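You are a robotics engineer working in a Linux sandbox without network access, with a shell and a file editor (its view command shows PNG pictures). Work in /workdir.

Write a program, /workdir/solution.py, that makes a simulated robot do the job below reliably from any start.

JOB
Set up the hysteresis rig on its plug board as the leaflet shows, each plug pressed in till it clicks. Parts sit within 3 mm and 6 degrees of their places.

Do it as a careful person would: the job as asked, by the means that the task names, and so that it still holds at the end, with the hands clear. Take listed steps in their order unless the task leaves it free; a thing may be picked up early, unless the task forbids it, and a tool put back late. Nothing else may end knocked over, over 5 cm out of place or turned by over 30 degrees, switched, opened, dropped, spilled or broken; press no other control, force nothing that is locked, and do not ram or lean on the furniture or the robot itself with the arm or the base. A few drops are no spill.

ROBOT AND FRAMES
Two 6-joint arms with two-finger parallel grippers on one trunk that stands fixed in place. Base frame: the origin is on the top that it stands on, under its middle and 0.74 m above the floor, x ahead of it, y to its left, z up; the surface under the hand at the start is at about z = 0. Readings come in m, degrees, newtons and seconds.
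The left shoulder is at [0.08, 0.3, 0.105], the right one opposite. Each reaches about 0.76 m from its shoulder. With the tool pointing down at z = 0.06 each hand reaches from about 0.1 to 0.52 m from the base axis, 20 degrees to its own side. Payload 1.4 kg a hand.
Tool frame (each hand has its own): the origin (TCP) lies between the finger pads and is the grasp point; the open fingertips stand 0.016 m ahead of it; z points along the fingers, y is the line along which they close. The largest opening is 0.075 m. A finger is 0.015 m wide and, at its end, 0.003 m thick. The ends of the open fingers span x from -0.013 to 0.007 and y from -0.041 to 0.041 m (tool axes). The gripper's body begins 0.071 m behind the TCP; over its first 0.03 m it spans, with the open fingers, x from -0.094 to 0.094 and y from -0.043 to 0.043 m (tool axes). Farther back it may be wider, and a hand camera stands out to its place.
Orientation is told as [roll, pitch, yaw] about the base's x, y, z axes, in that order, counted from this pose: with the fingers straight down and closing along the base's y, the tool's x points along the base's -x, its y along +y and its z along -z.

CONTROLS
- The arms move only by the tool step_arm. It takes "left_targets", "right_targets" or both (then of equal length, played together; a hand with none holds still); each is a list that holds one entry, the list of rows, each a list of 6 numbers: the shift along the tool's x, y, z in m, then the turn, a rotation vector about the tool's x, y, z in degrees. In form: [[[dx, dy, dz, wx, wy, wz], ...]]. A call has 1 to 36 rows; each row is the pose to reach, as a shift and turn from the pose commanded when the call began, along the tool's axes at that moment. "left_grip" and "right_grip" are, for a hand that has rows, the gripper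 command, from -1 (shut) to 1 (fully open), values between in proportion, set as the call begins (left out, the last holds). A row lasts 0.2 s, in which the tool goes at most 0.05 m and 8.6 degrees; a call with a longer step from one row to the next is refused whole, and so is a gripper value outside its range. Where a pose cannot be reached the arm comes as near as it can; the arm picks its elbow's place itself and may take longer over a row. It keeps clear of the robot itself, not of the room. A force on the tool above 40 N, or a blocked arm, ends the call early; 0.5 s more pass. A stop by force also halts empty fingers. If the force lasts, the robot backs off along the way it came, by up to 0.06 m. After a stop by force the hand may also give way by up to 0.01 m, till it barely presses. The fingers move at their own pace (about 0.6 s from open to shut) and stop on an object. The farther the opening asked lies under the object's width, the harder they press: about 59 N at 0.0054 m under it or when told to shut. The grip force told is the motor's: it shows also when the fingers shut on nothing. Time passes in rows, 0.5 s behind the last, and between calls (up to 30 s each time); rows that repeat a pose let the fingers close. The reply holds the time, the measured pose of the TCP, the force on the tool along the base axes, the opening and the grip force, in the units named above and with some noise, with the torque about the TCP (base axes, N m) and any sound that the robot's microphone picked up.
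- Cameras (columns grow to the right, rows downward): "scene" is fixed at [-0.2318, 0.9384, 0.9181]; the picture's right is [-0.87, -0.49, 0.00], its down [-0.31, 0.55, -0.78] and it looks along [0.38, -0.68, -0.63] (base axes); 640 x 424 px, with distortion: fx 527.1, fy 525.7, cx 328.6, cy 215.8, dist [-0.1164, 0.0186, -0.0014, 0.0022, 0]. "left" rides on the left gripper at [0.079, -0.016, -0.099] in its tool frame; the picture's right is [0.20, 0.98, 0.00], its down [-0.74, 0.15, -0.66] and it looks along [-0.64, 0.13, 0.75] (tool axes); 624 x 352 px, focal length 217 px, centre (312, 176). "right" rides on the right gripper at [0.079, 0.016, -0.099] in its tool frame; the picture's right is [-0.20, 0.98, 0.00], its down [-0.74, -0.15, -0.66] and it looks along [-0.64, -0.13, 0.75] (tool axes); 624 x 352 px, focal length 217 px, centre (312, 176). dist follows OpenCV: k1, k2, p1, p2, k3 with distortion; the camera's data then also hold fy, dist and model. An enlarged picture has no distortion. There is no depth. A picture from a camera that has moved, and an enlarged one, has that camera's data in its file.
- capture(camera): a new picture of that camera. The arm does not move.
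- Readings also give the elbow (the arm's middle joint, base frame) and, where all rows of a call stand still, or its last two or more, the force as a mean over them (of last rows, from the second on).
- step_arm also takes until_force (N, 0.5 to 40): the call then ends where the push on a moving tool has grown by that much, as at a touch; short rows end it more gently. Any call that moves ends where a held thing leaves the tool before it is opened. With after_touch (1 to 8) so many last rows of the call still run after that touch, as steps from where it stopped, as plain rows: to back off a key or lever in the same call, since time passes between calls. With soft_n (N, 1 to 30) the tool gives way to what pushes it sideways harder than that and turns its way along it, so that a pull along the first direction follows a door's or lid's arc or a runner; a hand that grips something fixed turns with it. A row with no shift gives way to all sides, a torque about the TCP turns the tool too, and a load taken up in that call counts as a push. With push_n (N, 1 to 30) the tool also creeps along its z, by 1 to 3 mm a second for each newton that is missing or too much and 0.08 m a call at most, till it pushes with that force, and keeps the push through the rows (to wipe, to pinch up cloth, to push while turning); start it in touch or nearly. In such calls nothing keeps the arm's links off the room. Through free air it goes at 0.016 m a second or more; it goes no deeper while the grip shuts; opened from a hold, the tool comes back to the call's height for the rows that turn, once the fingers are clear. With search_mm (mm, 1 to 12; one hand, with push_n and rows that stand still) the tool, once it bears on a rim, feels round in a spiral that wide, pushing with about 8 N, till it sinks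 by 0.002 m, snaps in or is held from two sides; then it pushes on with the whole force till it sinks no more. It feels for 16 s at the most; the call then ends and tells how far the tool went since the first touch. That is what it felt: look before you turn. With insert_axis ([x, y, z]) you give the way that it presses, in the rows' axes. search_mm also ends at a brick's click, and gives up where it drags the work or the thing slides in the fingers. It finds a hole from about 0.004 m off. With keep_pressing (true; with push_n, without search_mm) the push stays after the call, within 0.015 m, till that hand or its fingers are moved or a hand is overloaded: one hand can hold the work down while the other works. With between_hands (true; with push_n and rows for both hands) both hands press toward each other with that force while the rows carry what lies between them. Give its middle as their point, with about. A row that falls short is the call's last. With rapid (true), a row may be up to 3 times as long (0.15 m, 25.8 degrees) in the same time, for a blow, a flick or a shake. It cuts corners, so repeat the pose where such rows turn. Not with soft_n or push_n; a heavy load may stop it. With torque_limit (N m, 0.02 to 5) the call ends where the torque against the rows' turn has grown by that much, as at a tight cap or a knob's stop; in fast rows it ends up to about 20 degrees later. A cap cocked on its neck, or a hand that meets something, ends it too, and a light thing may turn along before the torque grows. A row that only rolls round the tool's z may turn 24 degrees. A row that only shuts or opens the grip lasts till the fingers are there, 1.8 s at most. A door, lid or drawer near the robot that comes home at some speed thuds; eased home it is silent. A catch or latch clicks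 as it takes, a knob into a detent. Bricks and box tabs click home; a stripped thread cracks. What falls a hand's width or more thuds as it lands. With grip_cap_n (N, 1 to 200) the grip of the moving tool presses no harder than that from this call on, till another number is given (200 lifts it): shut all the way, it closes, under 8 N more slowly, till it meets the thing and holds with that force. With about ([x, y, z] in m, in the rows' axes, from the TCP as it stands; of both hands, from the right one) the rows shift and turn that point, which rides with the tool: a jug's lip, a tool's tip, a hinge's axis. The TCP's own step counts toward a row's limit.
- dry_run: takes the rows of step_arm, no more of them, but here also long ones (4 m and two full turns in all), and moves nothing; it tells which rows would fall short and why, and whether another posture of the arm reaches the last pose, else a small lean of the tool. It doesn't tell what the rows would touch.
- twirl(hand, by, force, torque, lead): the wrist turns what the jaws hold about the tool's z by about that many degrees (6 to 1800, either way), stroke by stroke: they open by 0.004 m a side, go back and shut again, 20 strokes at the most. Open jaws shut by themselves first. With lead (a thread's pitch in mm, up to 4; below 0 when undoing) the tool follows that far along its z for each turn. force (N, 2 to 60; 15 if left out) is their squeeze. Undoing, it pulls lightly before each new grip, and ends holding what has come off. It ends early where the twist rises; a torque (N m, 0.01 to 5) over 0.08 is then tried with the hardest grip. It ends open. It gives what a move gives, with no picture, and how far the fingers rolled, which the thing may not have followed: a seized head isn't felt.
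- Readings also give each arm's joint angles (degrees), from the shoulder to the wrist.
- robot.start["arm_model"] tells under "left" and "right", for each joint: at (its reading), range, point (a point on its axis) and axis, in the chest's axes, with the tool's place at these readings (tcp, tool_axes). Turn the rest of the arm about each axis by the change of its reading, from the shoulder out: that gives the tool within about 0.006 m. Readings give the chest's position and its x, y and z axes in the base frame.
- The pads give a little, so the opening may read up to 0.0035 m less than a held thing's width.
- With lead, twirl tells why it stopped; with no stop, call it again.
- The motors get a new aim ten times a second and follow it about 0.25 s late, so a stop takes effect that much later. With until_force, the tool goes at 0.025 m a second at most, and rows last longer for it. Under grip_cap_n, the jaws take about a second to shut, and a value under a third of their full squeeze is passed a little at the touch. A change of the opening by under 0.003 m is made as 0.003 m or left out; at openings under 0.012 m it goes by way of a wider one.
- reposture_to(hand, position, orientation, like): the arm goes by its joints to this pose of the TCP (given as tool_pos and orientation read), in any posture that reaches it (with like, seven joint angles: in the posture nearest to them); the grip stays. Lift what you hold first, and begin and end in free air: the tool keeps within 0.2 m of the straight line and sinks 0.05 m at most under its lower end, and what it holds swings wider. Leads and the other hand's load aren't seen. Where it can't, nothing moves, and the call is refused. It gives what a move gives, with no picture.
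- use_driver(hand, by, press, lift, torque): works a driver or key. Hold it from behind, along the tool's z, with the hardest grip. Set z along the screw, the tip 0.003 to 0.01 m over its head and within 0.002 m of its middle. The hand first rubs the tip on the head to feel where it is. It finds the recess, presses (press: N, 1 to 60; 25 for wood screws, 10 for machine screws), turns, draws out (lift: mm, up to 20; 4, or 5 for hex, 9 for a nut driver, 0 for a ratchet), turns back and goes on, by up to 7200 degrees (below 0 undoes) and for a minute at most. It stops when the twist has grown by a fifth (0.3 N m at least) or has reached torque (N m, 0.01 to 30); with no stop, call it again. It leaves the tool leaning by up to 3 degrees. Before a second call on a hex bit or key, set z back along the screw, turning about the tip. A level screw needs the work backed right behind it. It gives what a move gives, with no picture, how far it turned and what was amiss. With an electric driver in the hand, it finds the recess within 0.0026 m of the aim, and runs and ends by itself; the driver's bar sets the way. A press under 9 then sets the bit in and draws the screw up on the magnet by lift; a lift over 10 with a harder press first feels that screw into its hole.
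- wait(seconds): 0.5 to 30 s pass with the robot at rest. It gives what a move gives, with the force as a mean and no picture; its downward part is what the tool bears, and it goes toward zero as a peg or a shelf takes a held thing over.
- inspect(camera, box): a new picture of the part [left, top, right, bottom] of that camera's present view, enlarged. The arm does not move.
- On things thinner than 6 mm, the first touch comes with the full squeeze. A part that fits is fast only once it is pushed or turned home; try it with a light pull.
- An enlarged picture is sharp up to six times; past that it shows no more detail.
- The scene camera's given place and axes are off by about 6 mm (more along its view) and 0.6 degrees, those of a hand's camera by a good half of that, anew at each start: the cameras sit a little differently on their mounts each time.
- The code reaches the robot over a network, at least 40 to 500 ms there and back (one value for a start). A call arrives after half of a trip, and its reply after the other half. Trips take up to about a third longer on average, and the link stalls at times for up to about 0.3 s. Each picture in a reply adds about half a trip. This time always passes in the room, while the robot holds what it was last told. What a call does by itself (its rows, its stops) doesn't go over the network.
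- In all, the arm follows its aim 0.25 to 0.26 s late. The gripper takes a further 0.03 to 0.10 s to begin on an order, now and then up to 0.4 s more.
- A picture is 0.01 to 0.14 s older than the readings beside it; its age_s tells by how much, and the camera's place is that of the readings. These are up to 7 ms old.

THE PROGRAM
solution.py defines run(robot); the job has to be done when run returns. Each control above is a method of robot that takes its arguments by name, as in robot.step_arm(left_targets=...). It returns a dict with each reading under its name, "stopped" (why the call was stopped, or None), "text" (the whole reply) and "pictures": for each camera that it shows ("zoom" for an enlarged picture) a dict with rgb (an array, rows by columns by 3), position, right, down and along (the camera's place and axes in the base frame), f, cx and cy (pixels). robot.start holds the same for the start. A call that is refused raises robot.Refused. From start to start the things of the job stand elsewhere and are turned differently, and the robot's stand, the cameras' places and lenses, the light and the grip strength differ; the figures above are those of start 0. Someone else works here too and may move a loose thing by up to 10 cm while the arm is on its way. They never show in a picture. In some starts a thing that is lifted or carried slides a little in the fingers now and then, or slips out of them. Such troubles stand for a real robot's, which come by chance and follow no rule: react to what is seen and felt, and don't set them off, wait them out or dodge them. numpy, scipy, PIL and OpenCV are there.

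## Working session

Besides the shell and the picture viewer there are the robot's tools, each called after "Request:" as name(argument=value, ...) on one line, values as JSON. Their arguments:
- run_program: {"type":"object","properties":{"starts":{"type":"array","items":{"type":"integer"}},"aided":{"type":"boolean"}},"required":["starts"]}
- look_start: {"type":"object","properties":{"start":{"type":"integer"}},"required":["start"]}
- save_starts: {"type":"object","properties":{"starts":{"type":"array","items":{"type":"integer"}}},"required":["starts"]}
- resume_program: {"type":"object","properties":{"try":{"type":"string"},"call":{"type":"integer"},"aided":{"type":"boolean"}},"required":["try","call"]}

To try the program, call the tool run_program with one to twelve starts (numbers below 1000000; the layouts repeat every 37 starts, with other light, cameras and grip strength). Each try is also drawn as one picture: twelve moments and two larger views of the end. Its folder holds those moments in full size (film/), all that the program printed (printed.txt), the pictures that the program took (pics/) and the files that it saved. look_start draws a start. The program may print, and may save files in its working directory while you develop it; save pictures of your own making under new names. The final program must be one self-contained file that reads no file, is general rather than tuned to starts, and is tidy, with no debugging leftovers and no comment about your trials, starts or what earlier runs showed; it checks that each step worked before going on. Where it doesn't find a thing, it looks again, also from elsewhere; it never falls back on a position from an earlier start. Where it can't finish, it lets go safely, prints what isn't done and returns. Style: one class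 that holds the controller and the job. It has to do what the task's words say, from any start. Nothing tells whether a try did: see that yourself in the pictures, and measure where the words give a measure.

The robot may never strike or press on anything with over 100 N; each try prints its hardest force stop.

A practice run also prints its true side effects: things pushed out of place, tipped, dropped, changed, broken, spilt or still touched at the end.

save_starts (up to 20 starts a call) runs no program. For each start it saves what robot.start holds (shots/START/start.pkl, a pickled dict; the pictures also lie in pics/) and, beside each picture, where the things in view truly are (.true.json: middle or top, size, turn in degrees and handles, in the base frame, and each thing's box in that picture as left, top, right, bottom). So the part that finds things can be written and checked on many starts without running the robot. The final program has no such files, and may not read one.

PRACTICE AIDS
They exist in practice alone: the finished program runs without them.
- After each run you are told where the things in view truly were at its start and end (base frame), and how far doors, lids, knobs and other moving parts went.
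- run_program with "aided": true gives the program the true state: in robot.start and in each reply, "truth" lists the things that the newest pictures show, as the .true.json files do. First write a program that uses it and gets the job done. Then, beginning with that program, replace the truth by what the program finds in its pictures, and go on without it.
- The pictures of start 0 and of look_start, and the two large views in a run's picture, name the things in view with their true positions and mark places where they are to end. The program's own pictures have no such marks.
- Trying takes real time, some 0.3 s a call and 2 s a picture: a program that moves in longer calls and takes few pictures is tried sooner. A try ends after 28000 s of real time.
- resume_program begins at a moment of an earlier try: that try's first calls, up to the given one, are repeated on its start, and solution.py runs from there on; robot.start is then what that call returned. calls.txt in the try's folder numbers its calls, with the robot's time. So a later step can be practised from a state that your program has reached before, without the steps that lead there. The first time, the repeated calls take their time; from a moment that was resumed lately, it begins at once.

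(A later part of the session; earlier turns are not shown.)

```bash
cd /workdir; cat src/f_plan.py
```

```text
# ---------------------------------------------------------------- free room

MAP_LOW, MAP_CELL, MAP_SIZE = np.array([-0.3, -1.0]), MM, (1200, 2000)


def surface(solids, spacing):
    """Points on the surfaces of convex solids, about so far apart."""
    points = []
    for solid in solids:
        for triangle in solid.corners[ConvexHull(solid.corners).simplices]:
            count = int(np.linalg.norm(triangle - np.roll(triangle, 1, 0), axis=1).max() / spacing * 2) + 1
            points += [np.array([i, j, count - i - j]) @ triangle / count for i in range(count + 1) for j in range(count + 1 - i)]
    points = np.array(points)
    kept = list(np.unique(np.concatenate([s.corners for s in solids]).round(5), axis=0))
    distance = np.linalg.norm(points[:, None] - kept, axis=2).min(1)
    while distance.max() > spacing * 0.75:
        kept.append(points[distance.argmax()])
        distance = np.minimum(distance, np.linalg.norm(points - kept[-1], axis=1))
    return np.array(kept)


FINGER_POINTS = np.r_[surface(FINGERS[1][:1], 8 * MM), surface(FINGERS[1][1:], 20 * MM)]
BODY_POINTS = {hand: np.r_[surface(PALM[:1], 30 * MM), surface(PALM[1:], 45 * MM), surface(CAMERA[hand] + STALK[hand], 22 * MM)]
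               for hand in HANDS}
LINK_SOLIDS = {1: cuboid(-38, 38, -42, 42, -40, 300), 2: cuboid(-85, 32, -36, 36, -30, 280), 3: cuboid(-97, 35, -36, 36, 10, 105)}
LINK_POINTS = {link: surface([solid], 60 * MM) for link, solid in LINK_SOLIDS.items()}
BODY_ZONES = np.array([[(60, 300, 0), (52, 130, 48)], [(62, 300, 0), (48, 48, 158)], [(-25, 0, 0), (72, 62, 900)]]) * MM


def gripper_points(hand, width):
    finger = FINGER_POINTS + (0, width / 2, 0)
    return np.r_[finger, finger * (1, -1, 1), BODY_POINTS[hand]]


def arm_solids(arm, joints, width):
    links = true_links(arm, joints)
    return (sum((placed([solid], links[link]) for link, solid in LINK_SOLIDS.items()), [])
            + placed(gripper_solids(width) + CAMERA[arm.hand] + STALK[arm.hand], links[-1]))


def height_map(solids):
    """The height of the tallest solid over each cell of the table."""
    heights = np.zeros(MAP_SIZE, np.float32)
    for solid in sorted(solids, key=lambda solid: solid.corners[:, 2].max()):
        cells = ((solid.corners[:, :2] - MAP_LOW) / MAP_CELL * 16)[:, ::-1].round().astype(np.int32)
        cv2.fillConvexPoly(heights, cv2.convexHull(cells), float(solid.corners[:, 2].max()), shift=4)
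    return heights


def widened(heights, margin):
    size = 2 * round(margin / MAP_CELL) + 1
    return cv2.dilate(heights, np.ones((size, size), np.uint8)) + margin


def heights_at(heights, points):
    cells = np.clip((points[..., :2] - MAP_LOW) / MAP_CELL + 0.5, 0, np.array(MAP_SIZE) - 1).astype(np.int32)
    return heights[cells[..., 0], cells[..., 1]]


def headroom(heights, points):
    """How far the points lie above the map, at the least, for each set of points."""
    return (points[..., 2] - heights_at(heights, points)).min(-1)


def leaflet_solids(pose):
    """The leaning leaflet as a flight of steps, with the room behind it."""
    steps = [cuboid(-215, 215, y, y + 10.2, -6, 1) for y in np.arange(-153, 153, 10.2)]
    return placed(steps + [cuboid(-215, 215, 150, 153, -130, 0)], pose)


def cloth_heights(colours, solids):
    """Mounds over the large coloured patches that no known thing explains."""
    cells = FLOOR_PLAN.size // 2
    share = colours.shares[:cells, [LABEL[name] for name in ("blue", "yellow", "red", "green")]].max(1)
    covered = ((share > 0.5) & (clearance(colours.points[:cells], solids) > 0.012)).reshape(FLOOR_PLAN.shape[:2]).astype(np.uint8)
    covered = cv2.morphologyEx(cv2.morphologyEx(covered, cv2.MORPH_CLOSE, np.ones((3, 3))), cv2.MORPH_OPEN, np.ones((7, 7)))
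    covered = cv2.dilate(covered, cv2.getStructuringElement(cv2.MORPH_ELLIPSE, (11, 11)))
    inside = cv2.distanceTransform(covered, cv2.DIST_L2, 3) * CELL
    corner = (FLOOR_PLAN[0, 0] - MAP_LOW) / MAP_CELL
    scale = np.array([[CELL / MAP_CELL, 0, corner[1]], [0, CELL / MAP_CELL, corner[0]]])
    return cv2.warpAffine(np.minimum(6 * inside, np.minimum(0.045 + 0.5 * inside, 0.09)), scale, MAP_SIZE[::-1])


def off_itself(hand, joints, tool_points):
    """For each row of joint angles: does the robot, going by its readings, take the hand to be clear of its body?"""
    links = link_poses(hand, joints)
    points = carry(links[-1], tool_points[::2])
    meets = (abs(carry(inverse(links[1]), points) - (0, 0, 0.13)) < (0.041, 0.041, 0.175)).all(2)
    for middle, half in BODY_ZONES:
        meets |= (abs(points * (1, SIDE[hand], 1) - middle) < half).all(2)
    return ~meets.any(1)


def arm_is_clear(heights, arm, joints, tool_points):
    """For each row of joint angles: is the arm, with these points of the tool's frame, above the map and off itself?"""
    links = true_links(arm, joints)
    clear = ((headroom(heights, carry(links[-1], tool_points)) > 0) & (headroom(heights, carry(links[3], LINK_POINTS[3])) > 0)
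             & (headroom(heights, carry(links[2], LINK_POINTS[2])) > 0))
    near = clear & (links[-1][:, 0, 3] < 0.33)
    clear[near] = off_itself(arm.hand, joints[near], tool_points)
    return clear


def route(near_map, far_map, arm, start, goal, tool_points, rng):
    """Joint waypoints to the goal that keep well above the map, and just above it close to both ends; or None."""
    ends = true_tool(arm, np.array([start, goal]))

    def free(a, b):
        joints = np.linspace(a, b, int(abs(b - a).max()) + 3)[1:]
        probes = carry(true_tool(arm, joints), tool_points[::40])
        close = np.linalg.norm(probes[:, None] - carry(ends, tool_points[::40]), axis=3).max(2).min(1) < 0.055
        return all(arm_is_clear(heights, arm, joints[rows], tool_points).all()
                   for heights, rows in ((near_map, close), (far_map, ~close)) if rows.any())

    def length(*joints):
        return sum(np.linalg.norm((b - a) * (1, 1.5, 1, 0.6, 0.5, 0.3)) for a, b in zip(joints, joints[1:]))

    if free(start, goal):
        return [goal]
    exits = joints_for(arm, np.concatenate([np.r_[shift(z=rise) @ ends, ends @ shift(z=-rise)] for rise in (0.03, 0.05, 0.08)]))
    for spread in (2, 7, 20):
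        vias = start + rng.uniform(-0.3, 1.3, (70, 1)).clip(0, 1) * (goal - start) + rng.normal(0, spread, (70, 6))
        vias[:, 1:3] -= rng.uniform(0, 15 + spread, (70, 1)) * (1, 0.3)
        vias = np.r_[exits, vias.clip(JOINT_LOW + 4, JOINT_HIGH - 4)]
        vias = vias[joint_room(vias) > 3]
        vias = vias[arm_is_clear(far_map, arm, vias, tool_points)]
        firsts, lasts = [via for via in vias if free(start, via)], [via for via in vias if free(via, goal)]
        for a, b in sorted(itertools.product(firsts, lasts), key=lambda pair: length(start, *pair, goal))[:150]:
            if free(a, b):
                return [a, b, goal]
    return None


def viewpoints(far_map, arm, mount, point, solids, tool_points, rng):
    """Joint angles at which the hand's camera has a near and free view of the point, with the camera's places."""
    count = 1500
    aimed = turn(2, rng.uniform(0, 360, count)) @ turn(0, rng.uniform(125, 175, count)) @ turn(2, rng.uniform(0, 360, count))
    eyes = point - aimed[:, :3, 2] * rng.uniform(0.15, 0.26, (count, 1))
    cameras = aimed @ turn(0, -20)
    cameras[:, :3, 3] = eyes
    joints = joints_for(arm, cameras @ inverse(mount))
    keep = (joint_room(joints) > 5) & ~hidden(point, eyes, [s for s in solids if clearance(point[None], [s])[0] > 0])
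    keep[keep] = arm_is_clear(far_map, arm, joints[keep], tool_points)
    return joints[keep], eyes[keep]


# ---------------------------------------------------------------- grasps and transfers

FINGER_GAPS = (7 * MM, 4.5 * MM, 2.5 * MM)
BACK_OFF, PLUG_TOP = 0.045, 0.028
ENTRY = {"core": 12 * MM, "yoke": 7 * MM, **dict.fromkeys(COILS, 50 * MM), **dict.fromkeys(SOCKETS, 14 * MM)}
# The ways up, as places in UPRIGHTS, in which a part may be set down; those that serve most often come twice.
RESTS = {"core": (0, 0, 4, 5), "yoke": (0,), **dict.fromkeys(COILS, (0, 0, 0, 2, 3, 4, 5)),
         **dict.fromkeys(SOCKETS, (2, 2, 3, 3, 4, 5))}
# A grip is the axis along which the fingers close, the point that they close on, the width, the room that the open
# fingers have to leave, and the spots of the pad (x, z, cost) that may lie on that point.
PLUG_PADS = [(0, 6.5, 0), (0, 10, 0.15), (0, 13.5, 0.45)]
GRIPS = {"link": [(0, (0, 0, 14.5), 18, 3, PLUG_PADS), (1, (0, 0, 14.5), 36, 3, PLUG_PADS)]
         + [(2, (x, 0, 14), 28, 0.4, [(0, 16, 1), (7, 16, 1.3), (-5, 16, 1.3)]) for x in (-2.8, 2.8)],
         "red": [(axis, (0, 0, 8), 43, 3, [(0, 4, 0), (0, 10, 0.3)]) for axis in (0, 1)],
         "core": [(axis, (0, 0, z), 20, 3, [(0, 9, cost), (0, 13, cost + 0.3)]) for axis, z, cost in ((1, 13, 0), (2, 10, 0.5))]
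         + [(axis, (x, 0, 53), 20, 3, [(0, 5, 0.6), (0, 9, 0.7), (0, 13, 0.9)]) for axis in (0, 1) for x in (-34, 34)],
         "yoke": [(axis, (0, 0, z), 20, 3, [(0, 6, cost), (0, 10, cost + 0.2)]) for axis, z, cost in ((1, 11, 0), (2, 10, 0.5))]}


def grasps_of(kind):
    """The tool's poses in the part's frame in which the hand fits round it, with their widths and costs."""
    shape, rows = SHAPES[kind], []
    for axis, point, width, room, pads in GRIPS[kind]:
        closing = (turn(2, -90), np.eye(4), turn(0, 90))[axis]
        opening = width * MM + 2 * FINGER_GAPS[1]
        points, solids = np.concatenate([gripper_points(hand, opening) for hand in HANDS]), gripper_solids(opening)
        for (x, z, cost), angle, flip in itertools.product(pads, np.arange(0, 360, 7.5), (0, 180)):
            tool = shift(*np.array(point) * MM) @ closing @ turn(1, angle) @ turn(2, flip) @ shift(-x * MM, 0, -z * MM)
            gaps = np.r_[clearance(carry(tool, points), shape.solids), clearance(carry(inverse(tool), shape.skin), solids)]
            if gaps.min() > room * MM:
                rows.append((tool, width * MM, cost))
    return Record(outline=shape.outline, **dict(zip(("tool", "width", "cost"), map(np.array, zip(*rows)))))


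def pokes():
    """The tool's poses in a plug's frame in which the shut fingertips bear on the middle of its top."""
    leaning = [turn(1, 180 + lean) @ shift(-np.interp(lean, (-5, 5), (7, -5)) * MM, 0, -0.016)
               for lean in np.arange(-45, 46, 7.5)]
    tools = np.array([shift(z=PLUG_TOP) @ turn(2, yaw) @ tool for yaw in range(0, 360, 15) for tool in leaning])
    return Record(outline=SHAPES["link"].outline, tool=tools, width=np.zeros(len(tools)), cost=3 * (1 + tools[:, 2, 2]))


GRASPS = {kind: grasps_of(kind) for kind in GRIPS}
GRASPS.update(dict.fromkeys(SOCKETS, GRASPS["link"]), blue=GRASPS["red"])
POKES = pokes()
DRAGS = [turn(2, way) @ shift(x=length) @ turn(2, -way) for way in range(0, 360, 30) for length in (0.02, 0.04)]


def handling_costs(maps, arm, grasps, poses, lifts, gap, strict):
    """What it costs to take up or set down a part in each pose with each grasp; infinite where it cannot be done."""
    least_room, least_downward = (3.5, 0.49) if strict else (1.5, 0.38)
    costs = np.full((len(poses), len(grasps.tool)), np.inf)
    downward = -poses[:, 2, :3] @ grasps.tool[:, :3, 2].T
    for width in np.unique(grasps.width):
        i, j = np.nonzero((downward > least_downward) & (grasps.width == width))
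        tools = poses[i] @ grasps.tool[j]
        points = gripper_points(arm.hand, width + 2 * gap)
        keep = headroom(maps.tight, carry(tools, points[::9])) > 0
        keep[keep] = joint_room(backward(arm.hand, inverse(arm.stand) @ tools[keep]) - arm.offset) > least_room
        i, j, tools = i[keep], j[keep], tools[keep]
        lifted = tools.copy()
        lifted[:, 2, 3] += lifts[i]
        joints = joints_for(arm, np.array([tools, lifted, tools @ shift(z=-BACK_OFF)]))
        room = joint_room(joints).min(0)
        keep = (room > least_room) & (abs(joints - joints[0]).max((0, 2)) < 45)
        for stage in (0, 2):
            keep[keep] = arm_is_clear(maps.tight, arm, joints[stage, keep], points)
        i, j, tools, room = i[keep], j[keep], tools[keep], room[keep]
        body = carry(tools, points)
        near_sight, far_sight = (carry(tools, np.linspace((0, 0, 0.008), CAMERA_PLACE[arm.hand] - (0, 0, back), 14)[1:])
                                 for back in (0, 0.035))
        ground = carry(poses[i], grasps.outline)[..., 2].min(1)
        hindrances = ((0.35, maps.roomy, body), (0.35, maps.wide, body),
                      (1, maps.exact, near_sight), (3, maps.tight, far_sight), (3, maps.cloth, far_sight))
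        costs[i, j] = (1 + grasps.cost[j] + (1 - downward[i, j]) + 0.06 * np.maximum(12 - room, 0)
                       + np.interp(-headroom(maps.cloth, body), (0, 0.001, 0.06), (0, 1.5, 15))
                       + 2 * (near_sight[:, -1, 2] < ground + 8 * MM)
                       + sum(cost * (headroom(heights, probes) < 0) for cost, heights, probes in hindrances))
    return costs


def camera_dip(poses, grasps):
    """The sine of the angle at which the hand's camera looks down on a part in each pose, for each grasp."""
    return -poses[:, 2, :3] @ (grasps.tool[:, :3, :3] @ (-0.58, 0, 0.81)).T


def resting_places(kind, centre, count, rng):
    """Random poses in which the part would rest on the table: near the centre or between the arms."""
    shape, rests = SHAPES[kind], UPRIGHTS[list(RESTS[kind])]
    near, between = rng.normal(centre[:2], 0.13, (count, 2)), rng.normal((0.28, 0), 0.1, (count, 2))
    points = np.where(rng.random((count, 1)) < 0.5, near, between)
    poses = turn(2, rng.uniform(0, 360, count)) @ rests[rng.integers(0, len(rests), count)] @ shift(*-shape.middle)
    poses[:, :2, 3] += points
    return poses[(abs(points - (0.3, 0)) < (0.17, 0.5)).all(1)]


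def on_free_ground(kind, heights, poses):
    """Those of the poses that have flat, free ground under and round them, set down on it."""
    shape = SHAPES[kind]
    around = shape.middle + np.mgrid[-1:1:7j, -1:1:7j, -1:1:7j].reshape(3, -1).T * (shape.half + 8 * MM)
    poses = np.array([pose for pose in poses if np.ptp(heights_at(heights, carry(pose, around))) < 0.1 * MM]).reshape(-1, 4, 4)
    ground = heights_at(heights, carry(poses, shape.middle[None]))[:, 0]
    poses[:, 2, 3] += ground - carry(poses, shape.outline)[..., 2].min(1)
    return list(poses[np.isin((ground / MM).round(), (0, TRAY_TOP, BOARD_TOP))])


def costs_to_go(costs, places):
    """The least cost of the transfers to a goal: once a part has come to each place, and once it is held in each grasp."""
    extra = np.array([place.extra for place in places])
    arrived = np.where([place.goal is not None for place in places], 0, np.inf)
    for _ in range(4):
        arrived = np.minimum(arrived, extra + (costs + (costs + arrived[:, None]).min(0)).min(1))
    return arrived, (costs + arrived[:, None]).min(0)


# ---------------------------------------------------------------- feeling for a seat

GIVE = np.array([0.16, 0.16, 0.16, 4.5, 4.5, 4.5])  # How far each joint yields, in degrees for a newton metre.
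FLEX = 0.17 * MM  # How far the links bend for a newton, unseen by the readings.
# A close fit is a corner of the mating faces, 1 if the part is the peg or -1 if it is the hole, and its two tilts.
FITS = {"core": ((44, 10, 0), 1, (2, 8)), "yoke": ((44, 10, -7), -1, (2, 8)), **dict.fromkeys(COILS, ((10, 10, -20), -1, (7, 7)))}
# A stage is that corner's shift towards its two walls and above the rim, the share left of each tilt, and two pushes.
STAGES = np.array([(-5, -5, 7, 1, 1, 0, 0), (-5, -5, -5, 1, 1, 0, 0), (3, -5, -5, 1, 1, 5, 0), (2, -5, -5.5, 0, 1, 4, 0),
                   (0, 3, -6, 0, 1, 0, 5), (0, 2, -7, 0, 0, 0, 4)])


def pushing(hand, joints, force):
    """The joint angles to send for the tool to push with this force while it stands at these."""
    levers = (forward(hand, joints + 0.01 * np.eye(6)) - forward(hand, joints))[:, :3, 3] / (0.01 * DEG)
    return np.clip(joints + GIVE * (levers @ force), np.minimum(joints, JOINT_LOW), np.maximum(joints, JOINT_HIGH))


def tipped_way(arm, kind, seat, grasp, signs):
    """The joint angles, stage by stage, that tip one corner of a part into its seat, slide it home and right it."""
    corner, inward, tilts = FITS[kind]
    corner, rows = np.array(corner) * (*signs, 1) * MM, []
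    for stage in STAGES:
        along, across = tilts * stage[3:5] * signs
        pose = (seat @ shift(*corner + np.r_[inward * stage[:2] * signs, stage[2]] * MM) @ shift(z=ENTRY[kind])
                @ turn(0, -across) @ turn(1, along) @ shift(*-corner))
        rows.append(pushing(arm.hand, joints_for(arm, pose @ grasp), seat[:3, :2] @ (inward * stage[5:] * signs)))
    return np.array(rows)


def between_pads(grasp, planned):
    """The grasp as the shut fingers make it: it differs from the planned one only within the plane of the pads."""
    return planned @ pose_of(twist_of(inverse(planned) @ grasp) * (1, 0, 1, 0, 1, 0))


def offset_of(pose):
    """The sideways part of a small displacement: x and y in millimetres, yaw in degrees."""
    return twist_of(pose)[[0, 1, 5]] / (MM, MM, DEG)


def misfit(offsets):
    """How far these offsets take the worse pin of a plug off its hole, counted in what the hole catches."""
    return np.hypot(abs(offsets[..., 0]) + 9.5 * DEG * abs(offsets[..., 2]), offsets[..., 1]) / 1.4


def likeliest_socket(closing, misses, rng):
    """The offset at which a plug should go in, given those at which it did not; it is surest along the fingers' closing."""
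    guesses = rng.standard_t(4, (3000, 3)) * (0.45, 1.1, 0.3) @ turn(2, np.arctan2(closing[1], closing[0]) / DEG)[:3, :3].T
    weights = np.ones(len(guesses))
    for miss in misses:
        weights *= 1 - 0.85 / (1 + misfit(guesses - miss) ** 8)
    trials = np.r_[np.zeros((1, 3)), guesses[rng.choice(len(guesses), 200, p=weights / weights.sum())]]
    return trials[(np.exp(-0.6 * misfit(trials[:, None] - guesses) ** 2) @ weights).argmax()]
```

```bash
cd /workdir; cat runs/04[12]_*/trace.txt runs/038_*/trace.txt | grep " fit " | grep -v "held" | awk '{k=$4; s=$5; n[k]++; if (s<0.3) a[k]++; if (s<0.35) b[k]++; if (s<0.4) c[k]++} END {for (k in n) print k, n[k], a[k]+0, b[k]+0, c[k]+0}'; echo; for d in runs/04[12]_*/ runs/038_*/; do grep -H " fit " $d/trace.txt | grep -v held | awk '$5<0.36 || $6<0.36' | cut -c1-150; done | head -50
```

```text
core 346 8 11 14
orange 126 1 1 1
yoke 95 0 0 0
board 1134 0 1 3
block 749 0 1 11
red 107 0 0 0
yellow 158 2 2 3
white 155 1 3 6
link 639 3 3 4
blue 99 1 1 1
green 126 0 0 0

runs/041_start11//trace.txt:1099  fit 193  core 0.00 n0 c0.00 [0. 0. 0. 0. 0. 0.]
runs/041_start17//trace.txt:896  fit 194  core 0.00 n0 c0.00 [ 0. -0.  0.  0. -0. -0.]
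runs/041_start17//trace.txt:898  fit 195  core 0.00 n0 c0.00 [ 0. -0.  0. -0.  0.  0.]
runs/041_start23//trace.txt:422  fit 140  board 0.32 n112 c0.00 [ 1.2  3.9 -0.6  0.2  0.   0.2]
runs/041_start23//trace.txt:463  fit 143  link 0.00 n71 c0.00 [-0.3 -0.8  0.  -0.  -0.  -0.2]
runs/041_start4//trace.txt:226  fit 67  link 0.13 n82 c0.29 [ 0.7 -2.6 -0.3 -0.5  0.4  4.4]
runs/041_start8//trace.txt:1130  fit 243  blue 0.03 n130 c0.08 [-0.9 -0.2 -0.7 -1.3  0.8  1.8]
runs/042_start41//trace.txt:153  fit 60  link 0.10 n82 c0.21 [-1.8 -3.2  0.2 -2.1  1.1  4.6]
runs/042_start41//trace.txt:492  fit 161  white 0.25 n65 c1.00 [ 0.3 -0.5 -0.1  0.   0.1 -0. ]
runs/042_start51//trace.txt:1266  fit 288  core 0.34 n15 c1.00 [ 0.4  0.3  0.1 -0.1  0.1  0.3]
runs/042_start58//trace.txt:661  fit 188  yellow 0.00 n0 c0.00 [ 0. -0.  0. -0. -0.  0.]
runs/042_start58//trace.txt:943  fit 237  core 0.00 n0 c1.00 [ 0.  0.  0. -0.  0.  0.]
runs/042_start61//trace.txt:284  fit 88  block 0.33 n78 c1.00 [ 0.   1.  -0.6 -0.3 -0.1  0.1]
runs/042_start61//trace.txt:438  fit 117  white 0.32 n57 c0.57 [ 0.2 -0.9  0.3  0.1 -0.1 -0.4]
runs/042_start61//trace.txt:553  fit 137  yellow 0.20 n25 c0.80 [-0.4 -0.5  0.4 -0.  -0.1 -1.6]
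runs/042_start61//trace.txt:790  fit 179  core 0.32 n11 c1.00 [-0.3  0.7  0.  -0.4 -0.  -0.4]
runs/038_start16//trace.txt:1096  fit 222  core 0.33 n14 c1.00 [ 0.1 -0.6  0.1  0.1  0.  -0. ]
runs/038_start17//trace.txt:542  fit 130  orange 0.23 n11 c0.62 [-0.4 -1.7  0.5  0.1 -0.   0.6]
runs/038_start21//trace.txt:968  fit 290  core 0.00 n0 c0.00 [ 0.  0.  0. -0.  0.  0.]
runs/038_start21//trace.txt:970  fit 291  core 0.00 n0 c0.00 [ 0.  0.  0. -0. -0.  0.]
runs/038_start22//trace.txt:1518  fit 371  core 0.00 n0 c0.00 [ 0.  0.  0. -0.  0.  0.]
runs/038_start22//trace.txt:1521  fit 372  core 0.00 n0 c0.00 [ 0.  0.  0.  0. -0. -0.]
runs/038_start24//trace.txt:481  fit 124  white 0.33 n76 c0.07 [ 0.8 -0.9  0.2  0.1 -0.1 -0.3]
```

```bash
cd /workdir; cat src/a_geom.py src/c_vision.py
```

```text
"""Sets up the hysteresis rig on its plug board.

Poses are 4 x 4 matrices in the table's frame, in metres; shapes are written in millimetres and angles in degrees.
"""
import itertools
from types import SimpleNamespace as Record

import cv2
import numpy as np
from scipy.spatial import ConvexHull
from scipy.spatial.transform import Rotation
from scipy.special import logsumexp

MM = 1e-3
DEG = np.pi / 180
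HANDS = ("left", "right")
SIDE = {"left": 1, "right": -1}
OTHER = {"left": "right", "right": "left"}


# ---------------------------------------------------------------- poses

def shift(x=0.0, y=0.0, z=0.0):
    pose = np.eye(4)
    pose[:3, 3] = x, y, z
    return pose


def turn(axis, degrees):
    """Rotation about axis 0, 1 or 2; an array of angles gives an array of poses."""
    angle = np.asarray(degrees, float) * DEG
    pose = np.zeros(angle.shape + (4, 4))
    i, j = (axis + 1) % 3, (axis + 2) % 3
    pose[..., axis, axis] = pose[..., 3, 3] = 1
    pose[..., i, i] = pose[..., j, j] = np.cos(angle)
    pose[..., j, i] = np.sin(angle)
    pose[..., i, j] = -np.sin(angle)
    return pose


def inverse(pose):
    return np.linalg.inv(pose)


def pose_of(twist):
    """Pose from a shift and a rotation vector."""
    pose = shift(*twist[:3])
    pose[:3, :3] = cv2.Rodrigues(np.array(twist[3:], float))[0]
    return pose


def twist_of(pose):
    return np.r_[pose[:3, 3], Rotation.from_matrix(pose[:3, :3]).as_rotvec()]


def apart(a, b):
    """Distance and angle between two poses."""
    twist = twist_of(inverse(a) @ b)
    return np.linalg.norm(twist[:3]), np.linalg.norm(twist[3:]) / DEG


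def carry(pose, points):
    return points @ np.swapaxes(pose[..., :3, :3], -1, -2) + pose[..., None, :3, 3]


def unit(vectors):
    return vectors / (np.linalg.norm(vectors, axis=-1, keepdims=True) + 1e-12)


def stiffness(millimetres, degrees):
    """Information matrix of a pose from its standard deviations, given for all axes or for each."""
    return np.diag(np.r_[np.ones(3) * millimetres * MM, np.ones(3) * degrees * DEG] ** -2.0)


def loosened(information, slack):
    """What is left of a measurement's information when its viewpoint has this slack (an information matrix)."""
    return information - information @ np.linalg.solve(information + slack, information)


DOWN = turn(1, 180)


# ---------------------------------------------------------------- the arms

UPPER_ARM, FOREARM, FOREARM_BEND, WRIST, HAND, CRANK = 0.264, 0.2523, 13.77, 0.0739, 0.1666, 0.043
JOINT_LOW = np.array([-100, -85, 8, -88, -88, -118.0])
JOINT_HIGH = np.array([100, 110, 170, 88, 88, 118.0])
LINK_MASSES = ((1, 1.2, 0.13), (2, 1.0, 0.125), (3, 0.45, 0.06), (4, 0.4, 0.03), (5, 0.7, 0.075))


def arm_root(hand):
    return np.array([0.06, 0.3 * SIDE[hand], 0.105])


def link_poses(hand, joints):
    """Poses of the six links and of the tool."""
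    q = np.moveaxis(np.asarray(joints, float), -1, 0)
    steps = (shift(*arm_root(hand)) @ turn(2, q[0]), shift(x=0.02) @ turn(1, q[1]),
             shift(z=UPPER_ARM) @ turn(1, q[2] - FOREARM_BEND), shift(z=FOREARM) @ turn(1, q[3] + FOREARM_BEND),
             shift(z=WRIST) @ turn(0, q[4]), turn(2, -q[5]), shift(CRANK, 0, HAND))
    return list(itertools.accumulate(steps, np.matmul))


def forward(hand, joints):
    return link_poses(hand, joints)[-1]


def backward(hand, tool):
    """Joint angles for one tool pose or many; NaN where the arm is too short."""
    wrist = tool[..., :3, 3] - HAND * tool[..., :3, 2] - CRANK * tool[..., :3, 0] - arm_root(hand)
    swing = np.arctan2(wrist[..., 1], wrist[..., 0]) / DEG
    local = turn(2, -swing) @ tool
    lean = -np.arcsin(np.clip(local[..., 1, 2], -1, 1)) / DEG
    pitch = np.arctan2(local[..., 0, 2], local[..., 2, 2]) % (2 * np.pi)
    rest = turn(0, -lean) @ turn(1, -pitch / DEG) @ local
    roll = -np.arctan2(rest[..., 1, 0], rest[..., 0, 0]) / DEG
    out = np.hypot(wrist[..., 0], wrist[..., 1]) - 0.02 - WRIST * np.sin(pitch)
    up = wrist[..., 2] - WRIST * np.cos(pitch)
    cosine = (out ** 2 + up ** 2 - UPPER_ARM ** 2 - FOREARM ** 2) / (2 * UPPER_ARM * FOREARM)
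    bend = np.arccos(np.where(abs(cosine) < 1, cosine, np.nan))
    shoulder = (np.arctan2(out, up) - np.arctan2(FOREARM * np.sin(bend), UPPER_ARM + FOREARM * np.cos(bend))) / DEG
    elbow = bend / DEG + FOREARM_BEND
    return np.stack([swing, shoulder, elbow, pitch / DEG - shoulder - elbow, lean, roll], -1)


def joint_room(joints):
    """Degrees left to the nearest joint limit; a nearly straight elbow counts as one."""
    room = np.minimum(joints - JOINT_LOW, JOINT_HIGH - joints)
    room[..., 2] = np.minimum(room[..., 2], joints[..., 2] - FOREARM_BEND - 14)
    return np.nan_to_num(room.min(-1), nan=-99)


def gravity_torques(hand, joints):
    links = link_poses(hand, joints)
    torques = np.zeros(np.shape(joints))
    for joint, column in ((1, 1), (2, 1), (3, 1), (4, 0)):
        axis = links[joint][..., :3, column]
        for link, mass, along in LINK_MASSES[joint - 1:]:
            lever = links[link][..., :3, 3] + along * links[link][..., :3, 2] - links[joint][..., :3, 3]
            torques[..., joint] += 9.81 * mass * (axis[..., 1] * lever[..., 0] - axis[..., 0] * lever[..., 1])
    return torques


# ---------------------------------------------------------------- pictures and colours

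TONE_LOW, TONE_STEP, TONE_COUNT = np.array([-1, -1.2, 0]), np.array([0.02, 0.04, 0.04]), (115, 75, 32)


def label_table():
    tones = TONE_LOW + TONE_STEP * (np.moveaxis(np.indices(TONE_COUNT), 0, -1) + 0.5)
    distances = [np.min([(((tones - tone) / (0.06, 0.09, 0.14)) ** 2).sum(-1) for tone in own], 0) for own in PALETTE.values()]
    return np.argmin(distances, 0).astype(np.uint8)


LABEL_TABLE = label_table()


def labelled(rgb, cast, gain=1.0):
    colours = cv2.GaussianBlur(rgb.astype(np.float32), (0, 0), 1.0) / cast.astype(np.float32)
    colours *= 0.8 / max(np.percentile(colours[::4, ::4].max(2), 88), 120)
    red, green, blue = np.moveaxis(np.log(colours + 0.04), 2, 0)
    tones = red - green, (red + green) / 2 - blue, gain * colours.max(2)
    return LABEL_TABLE[tuple(np.clip((tone - low) / step, 0, count - 1).astype(int)
                             for tone, low, step, count in zip(tones, TONE_LOW, TONE_STEP, TONE_COUNT))]


def colour_cast(views):
    """The camera's cast, from the commonest greenish colour where the table is."""
    spots = np.mgrid[0.1:0.5:0.01, -0.5:0.5:0.01, 0:1].reshape(3, -1).T
    colours = []
    for view in views:
        pixels, depth = project(view, carry(inverse(view.pose), spots))
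        colours.append(sample(view.blurred, pixels[None])[0, in_picture(view, pixels) & (depth > 0.1)])
    colours = np.concatenate(colours) + 1.0
    ratios = (colours / colours[:, 1:2])[colours[:, 1] > 100]
    ratios = ratios[(abs(ratios - TABLE_COLOUR) < 0.13).all(1)]
    trials = ratios[::len(ratios) // 200 + 1]
    near = abs(ratios - trials[:, None]).max(2) < 0.02
    return ratios[near[near.sum(1).argmax()]].mean(0) / TABLE_COLOUR


def paint(view, solids, margin):
    """Marks the pixels that these solids cover as unseen."""
    mask = np.zeros_like(view.labels)
    for solid in solids:
        pixels, depth = project(view, carry(inverse(view.pose), solid.corners))
        if depth.min() > 0.02:
            cv2.fillConvexPoly(mask, cv2.convexHull(pixels.round().astype(np.int32)), 1)
    size = 2 * round(margin * view.f / 0.12) + 1
    view.labels[cv2.dilate(mask, np.ones((size, size), np.uint8)) > 0] = LABEL["unseen"]


def lit_for(view, shape):
    """The view as it is labelled for this shape: a bright thing may lie in the hand's shadow."""
    return view if shape.colours[0] == LABEL["dark"] else Record(**{**vars(view), "labels": view.pale})


def labels_at(view, pixels):
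    height, width = view.labels.shape
    column, row = np.moveaxis(np.clip(pixels, -1, 9999).round().astype(int), -1, 0)
    inside = (column >= 0) & (column < width) & (row >= 0) & (row < height)
    return np.where(inside, view.labels[row % height, column % width], LABEL["unseen"])


# ---------------------------------------------------------------- fitting shapes to pictures

GRAZING = 0.22  # A face seen flatter than this mirrors what lies behind it, so that its far edge does not show.
SWELLING = 0.15 * MM


def project(view, points):
    """Pixels and depths of points given in the camera's frame."""
    depth = np.maximum(points[..., 2], 1e-3)
    return points[..., :2] / depth[..., None] * view.f + view.centre, depth


def sample(image, pixels):
    flat = pixels.reshape(-1, pixels.shape[-2], 2).astype(np.float32)
    values = cv2.remap(image, flat, None, cv2.INTER_LINEAR, borderMode=cv2.BORDER_REPLICATE)
    return values.reshape(pixels.shape[:-1] + image.shape[2:])


def in_picture(view, pixels, border=3):
    return (pixels > border).all(-1) & (pixels < np.array(view.image.shape[1::-1]) - 1 - border).all(-1)


def features(view, shape, pose, obstacles):
    """The edges and marks of a shape that this view shows: points, directions, outward normals (shape's frame), kinds."""
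    relative = inverse(view.pose) @ pose
    eye = inverse(relative)[:3, 3]
    point, along, a, b, radius = np.split(shape.edges, (3, 6, 9, 12), axis=1)
    sight = unit(eye - point)
    face_a, face_b = (sight * a).sum(1), (sight * b).sum(1)
    outline = face_a * face_b < 0
    normal = unit(np.cross(along, sight))
    normal *= np.sign((normal * (a + b)).sum(1, keepdims=True))
    crease = unit(a * np.where(face_a < GRAZING, 4, 1)[:, None] + b * np.where(face_b < GRAZING, 4, 1)[:, None])
    point = point + radius * np.where(outline[:, None], normal, crease)
    keep = np.maximum(face_a, face_b) > GRAZING
    marks = shape.marks[unit(eye - shape.marks[:, :3])[:, 2] > 0.3]
    found = Record(point=np.r_[point[keep], marks[:, :3]], along=np.r_[along[keep], marks[:, 3:6]],
                   normal=np.r_[normal[keep], np.cross(marks[:, 3:6], (0, 0, 1))],
                   kind=np.r_[np.where(outline, OUTLINE, CREASE)[keep], marks[:, 6]],
                   colour=np.r_[shape.colours[keep], np.full(len(marks), shape.colours[0])])
    pixels, depth = project(view, carry(relative, found.point))
    keep = in_picture(view, pixels) & (depth > 0.03)
    beside = found.point + found.normal * 0.3 * MM * (found.kind == OUTLINE)[:, None]
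    keep[keep] = ~hidden(eye, beside[keep], shape.solids, -0.1 * MM, 3 * MM * (radius.max() > 0))
    keep[keep] = ~hidden(view.pose[:3, 3], carry(pose, found.point[keep]), obstacles, 0.7 * MM, 4 * MM)
    return Record(**{name: values[keep] for name, values in vars(found).items()})


def match(view, found, relative, reach):
    """Looks for each feature within reach of where it should be: where it is, across which direction, and how clearly."""
    pixels, depth = project(view, carry(relative, found.point))
    tangent = unit(project(view, carry(relative, found.point + found.along * 0.1 * MM))[0] - pixels)
    across = tangent[:, ::-1] * (1, -1)
    outward = project(view, carry(relative, found.point + found.normal * 0.1 * MM))[0] - pixels
    across *= np.where((across * outward).sum(1) < 0, -1, 1)[:, None]
    span = max(2.0, reach * view.f / np.median(depth))
    step = max(0.6, span / 12)
    count = int(np.ceil(span / step))
    offsets = np.arange(-count - 4, count + 5) * step
    line = pixels[:, None] + offsets[:, None] * across[:, None]
    image = view.image if step < 1.5 else view.blurred
    profile = sum(sample(image, line + k * max(step, 1) * tangent[:, None]) / 765 for k in (-1, 0, 1))
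    grey = profile.mean(2)
    level = 2 * grey.mean(1, keepdims=True) + 0.25
    slope = (profile[:, 4:-2] - profile[:, 2:-4]) / level[..., None]
    kind = found.kind[:, None]
    response = np.where(kind == DARK_LINE, (np.minimum(grey[:, :-6], grey[:, 6:]) * 0.5 + (grey[:, :-6] + grey[:, 6:]) / 4
                                            - grey[:, 3:-3]) / level,
                        np.where(kind == DARK_INSIDE, slope.mean(2), np.sqrt((slope ** 2).mean(2))))
    strength = response[:, 1:-1] * ((response[:, 1:-1] >= response[:, :-2]) & (response[:, 1:-1] > response[:, 2:]))
    strength = np.maximum(strength, 0)
    alike = labels_at(view, line) == found.colour[:, None]
    plain = (found.kind != OUTLINE)[:, None] | (found.colour == LABEL["metal"])[:, None]
    inside, outside = alike[:, :-8] | plain, alike[:, 8:] & ~plain
    preference = np.where(inside, np.where(outside, 0.4, 1), 0.15)
    best = (np.sqrt(strength * preference) * np.exp(-0.5 * (offsets[4:-4] / span) ** 2)).argmax(1)
    rows = np.arange(len(best))
    low, peak, high = (response[rows, best + k] for k in range(3))
    offset = offsets[4:-4][best] + step * np.clip((high - low) / (2 * (2 * peak - low - high) + 1e-9), -0.5, 0.5)
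    pixels = pixels + offset[:, None] * across
    around = (labels_at(view, pixels + 30 * outward) == found.colour) & (labels_at(view, pixels - 80 * outward) == found.colour)
    fitting = np.where(found.kind >= DARK_INSIDE, 0.1 + 0.9 * around, 0.4 + 0.6 * inside[rows, best])
    clear = np.clip((strength[rows, best] - 0.008) / 0.03, 0, 1) * in_picture(view, pixels, 1) * fitting
    return Record(point=found.point, pixel=pixels, across=across, clear=clear, edge=found.kind <= CREASE,
                  weight=np.where((found.kind == CREASE) | (found.colour == LABEL["metal"]), 0.4, 1.0))


def normal_equations(view, matches, relative, tolerance):
    """Information, gradient and share of agreeing matches for a small motion of the shape in its own frame."""
    camera = carry(relative, matches.point)
    pixels, depth = project(view, camera)
    scale = depth / view.f
    error = ((matches.pixel - pixels) * matches.across).sum(1) * scale
    push = np.c_[matches.across, -(matches.across * camera[:, :2]).sum(1) / depth] @ relative[:3, :3]
    jacobian = np.c_[push, np.cross(matches.point, push)]
    noise = np.hypot(0.15 * MM, 0.3 * scale)
    agree = matches.clear * np.maximum(0, 1 - (error / np.maximum(tolerance, 4 * noise)) ** 2) ** 2
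    weight = agree * matches.weight / noise ** 2 * min(1, 40 / len(error))
    # Light and blur move all of a shape's edges in or out alike, so its size tells little about its distance.
    common = weight * matches.edge / np.sqrt(weight @ matches.edge + SWELLING ** -2)
    weighted = jacobian.T * weight - np.outer(common @ jacobian, common)
    return weighted @ jacobian, weighted @ error, agree @ matches.weight, matches.weight.sum()


def fit(views, shape, pose, prior, reaches, obstacles=(), slack=None, anchor=None):
    """Moves a shape until its edges lie on those of the pictures.

    prior is the information about the anchor pose (the first pose if none is given), reaches are the search ranges
    of the rounds in millimetres, and slack is the information about each view's own pose.
    """
    anchor = pose if anchor is None else anchor
    information, agreeing, total, seen_from = np.zeros((6, 6)), 0, 0, None
    tracks = [Record(view=view, back=inverse(view.pose), play=np.zeros(6)) for view in views]
    for reach in reaches:
        if seen_from is None or apart(seen_from, pose)[0] > 2 * MM or apart(seen_from, pose)[1] > 3:
            seen_from = pose
            for track in tracks:
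                track.found = features(track.view, shape, pose, list(obstacles) + track.view.obstacles)
            showing = [track for track in tracks if len(track.found.point) > 5]
        for track in showing:
            track.matches = match(track.view, track.found, track.back @ pose @ pose_of(track.play), reach * MM)
        for tolerance in (1.4, 0.7):
            information, gradient, agreeing, total = np.zeros((6, 6)), np.zeros(6), 0, 0
            for track in showing:
                h, g, good, count = normal_equations(track.view, track.matches, track.back @ pose @ pose_of(track.play),
                                                     tolerance * reach * MM)
                if slack is not None:
                    track.h, track.g = h, g + h @ track.play
                    h, g = loosened(h, slack), track.g - h @ np.linalg.solve(h + slack, track.g)
                information, gradient, agreeing, total = information + h, gradient + g, agreeing + good, total + count
            step = np.linalg.solve(information + prior, gradient + prior @ twist_of(inverse(pose) @ anchor))
            pose = pose @ pose_of(step)
            for track in showing if slack is not None else ():
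                track.play = np.linalg.solve(track.h + slack, track.g - track.h @ step)
    return Record(pose=pose, information=information, count=total, score=agreeing / (total + 5))


def adjoint(pose):
    """Takes a small motion from the pose's own frame to the frame that it is given in."""
    rotation = pose[:3, :3]
    return np.block([[rotation, np.cross(pose[:3, 3], rotation.T).T], [np.zeros((3, 3)), rotation]])


def colour_share(views, shape, pose, obstacles):
    """How much of the shape's visible surface has the shape's colour, and on how many points that rests."""
    points, own, count = carry(pose, shape.inner), 0, 0
    for view in views:
        labels = labels_at(view, project(view, carry(inverse(view.pose), points))[0])
        seen = (labels != LABEL["unseen"]) & ~hidden(view.pose[:3, 3], points, obstacles)
        seen &= ~hidden(view.pose[:3, 3], points, placed(shape.solids, pose), short=6 * MM)
        own, count = own + (labels[seen] == shape.colours[0]).sum(), count + seen.sum()
    return own / max(count, 1), count


def refit(view, shape, pose, frame, millimetres, degrees, obstacles, rng):
    """The best fit in one view near a pose that is known to so much along and about the frame's axes."""
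    view, local = lit_for(view, shape), inverse(frame) @ pose
    information = stiffness(millimetres, degrees)
    prior = adjoint(local).T @ information @ adjoint(local)
    reach = np.clip(1.5 * np.max(millimetres), 2, 6)

    def merit(trial):
        """The fewer edges show, the likelier they are to fit somewhere else by chance."""
        step = twist_of(inverse(pose) @ trial.pose)
        return trial.score - (0.002 + 0.5 / (trials[0].count + 10)) * step @ prior @ step

    trials = [fit([view], shape, pose, prior, (reach, 0.6 * reach, 1.5, 1), obstacles)]
    while len(trials) < (6 if max(map(merit, trials)) > 0.6 else 30):
        start = frame @ pose_of(rng.normal(0, 1.1, 6) * np.diag(information) ** -0.5) @ local
        trials.append(fit([view], shape, start, prior, (min(reach, 3), 2, 1.5, 1), obstacles, anchor=pose))
    found = max(trials, key=merit)
    found.share = colour_share([view], shape, found.pose, obstacles)[0]
    found.merit = merit(found) + 0.3 * found.share
    return found
```

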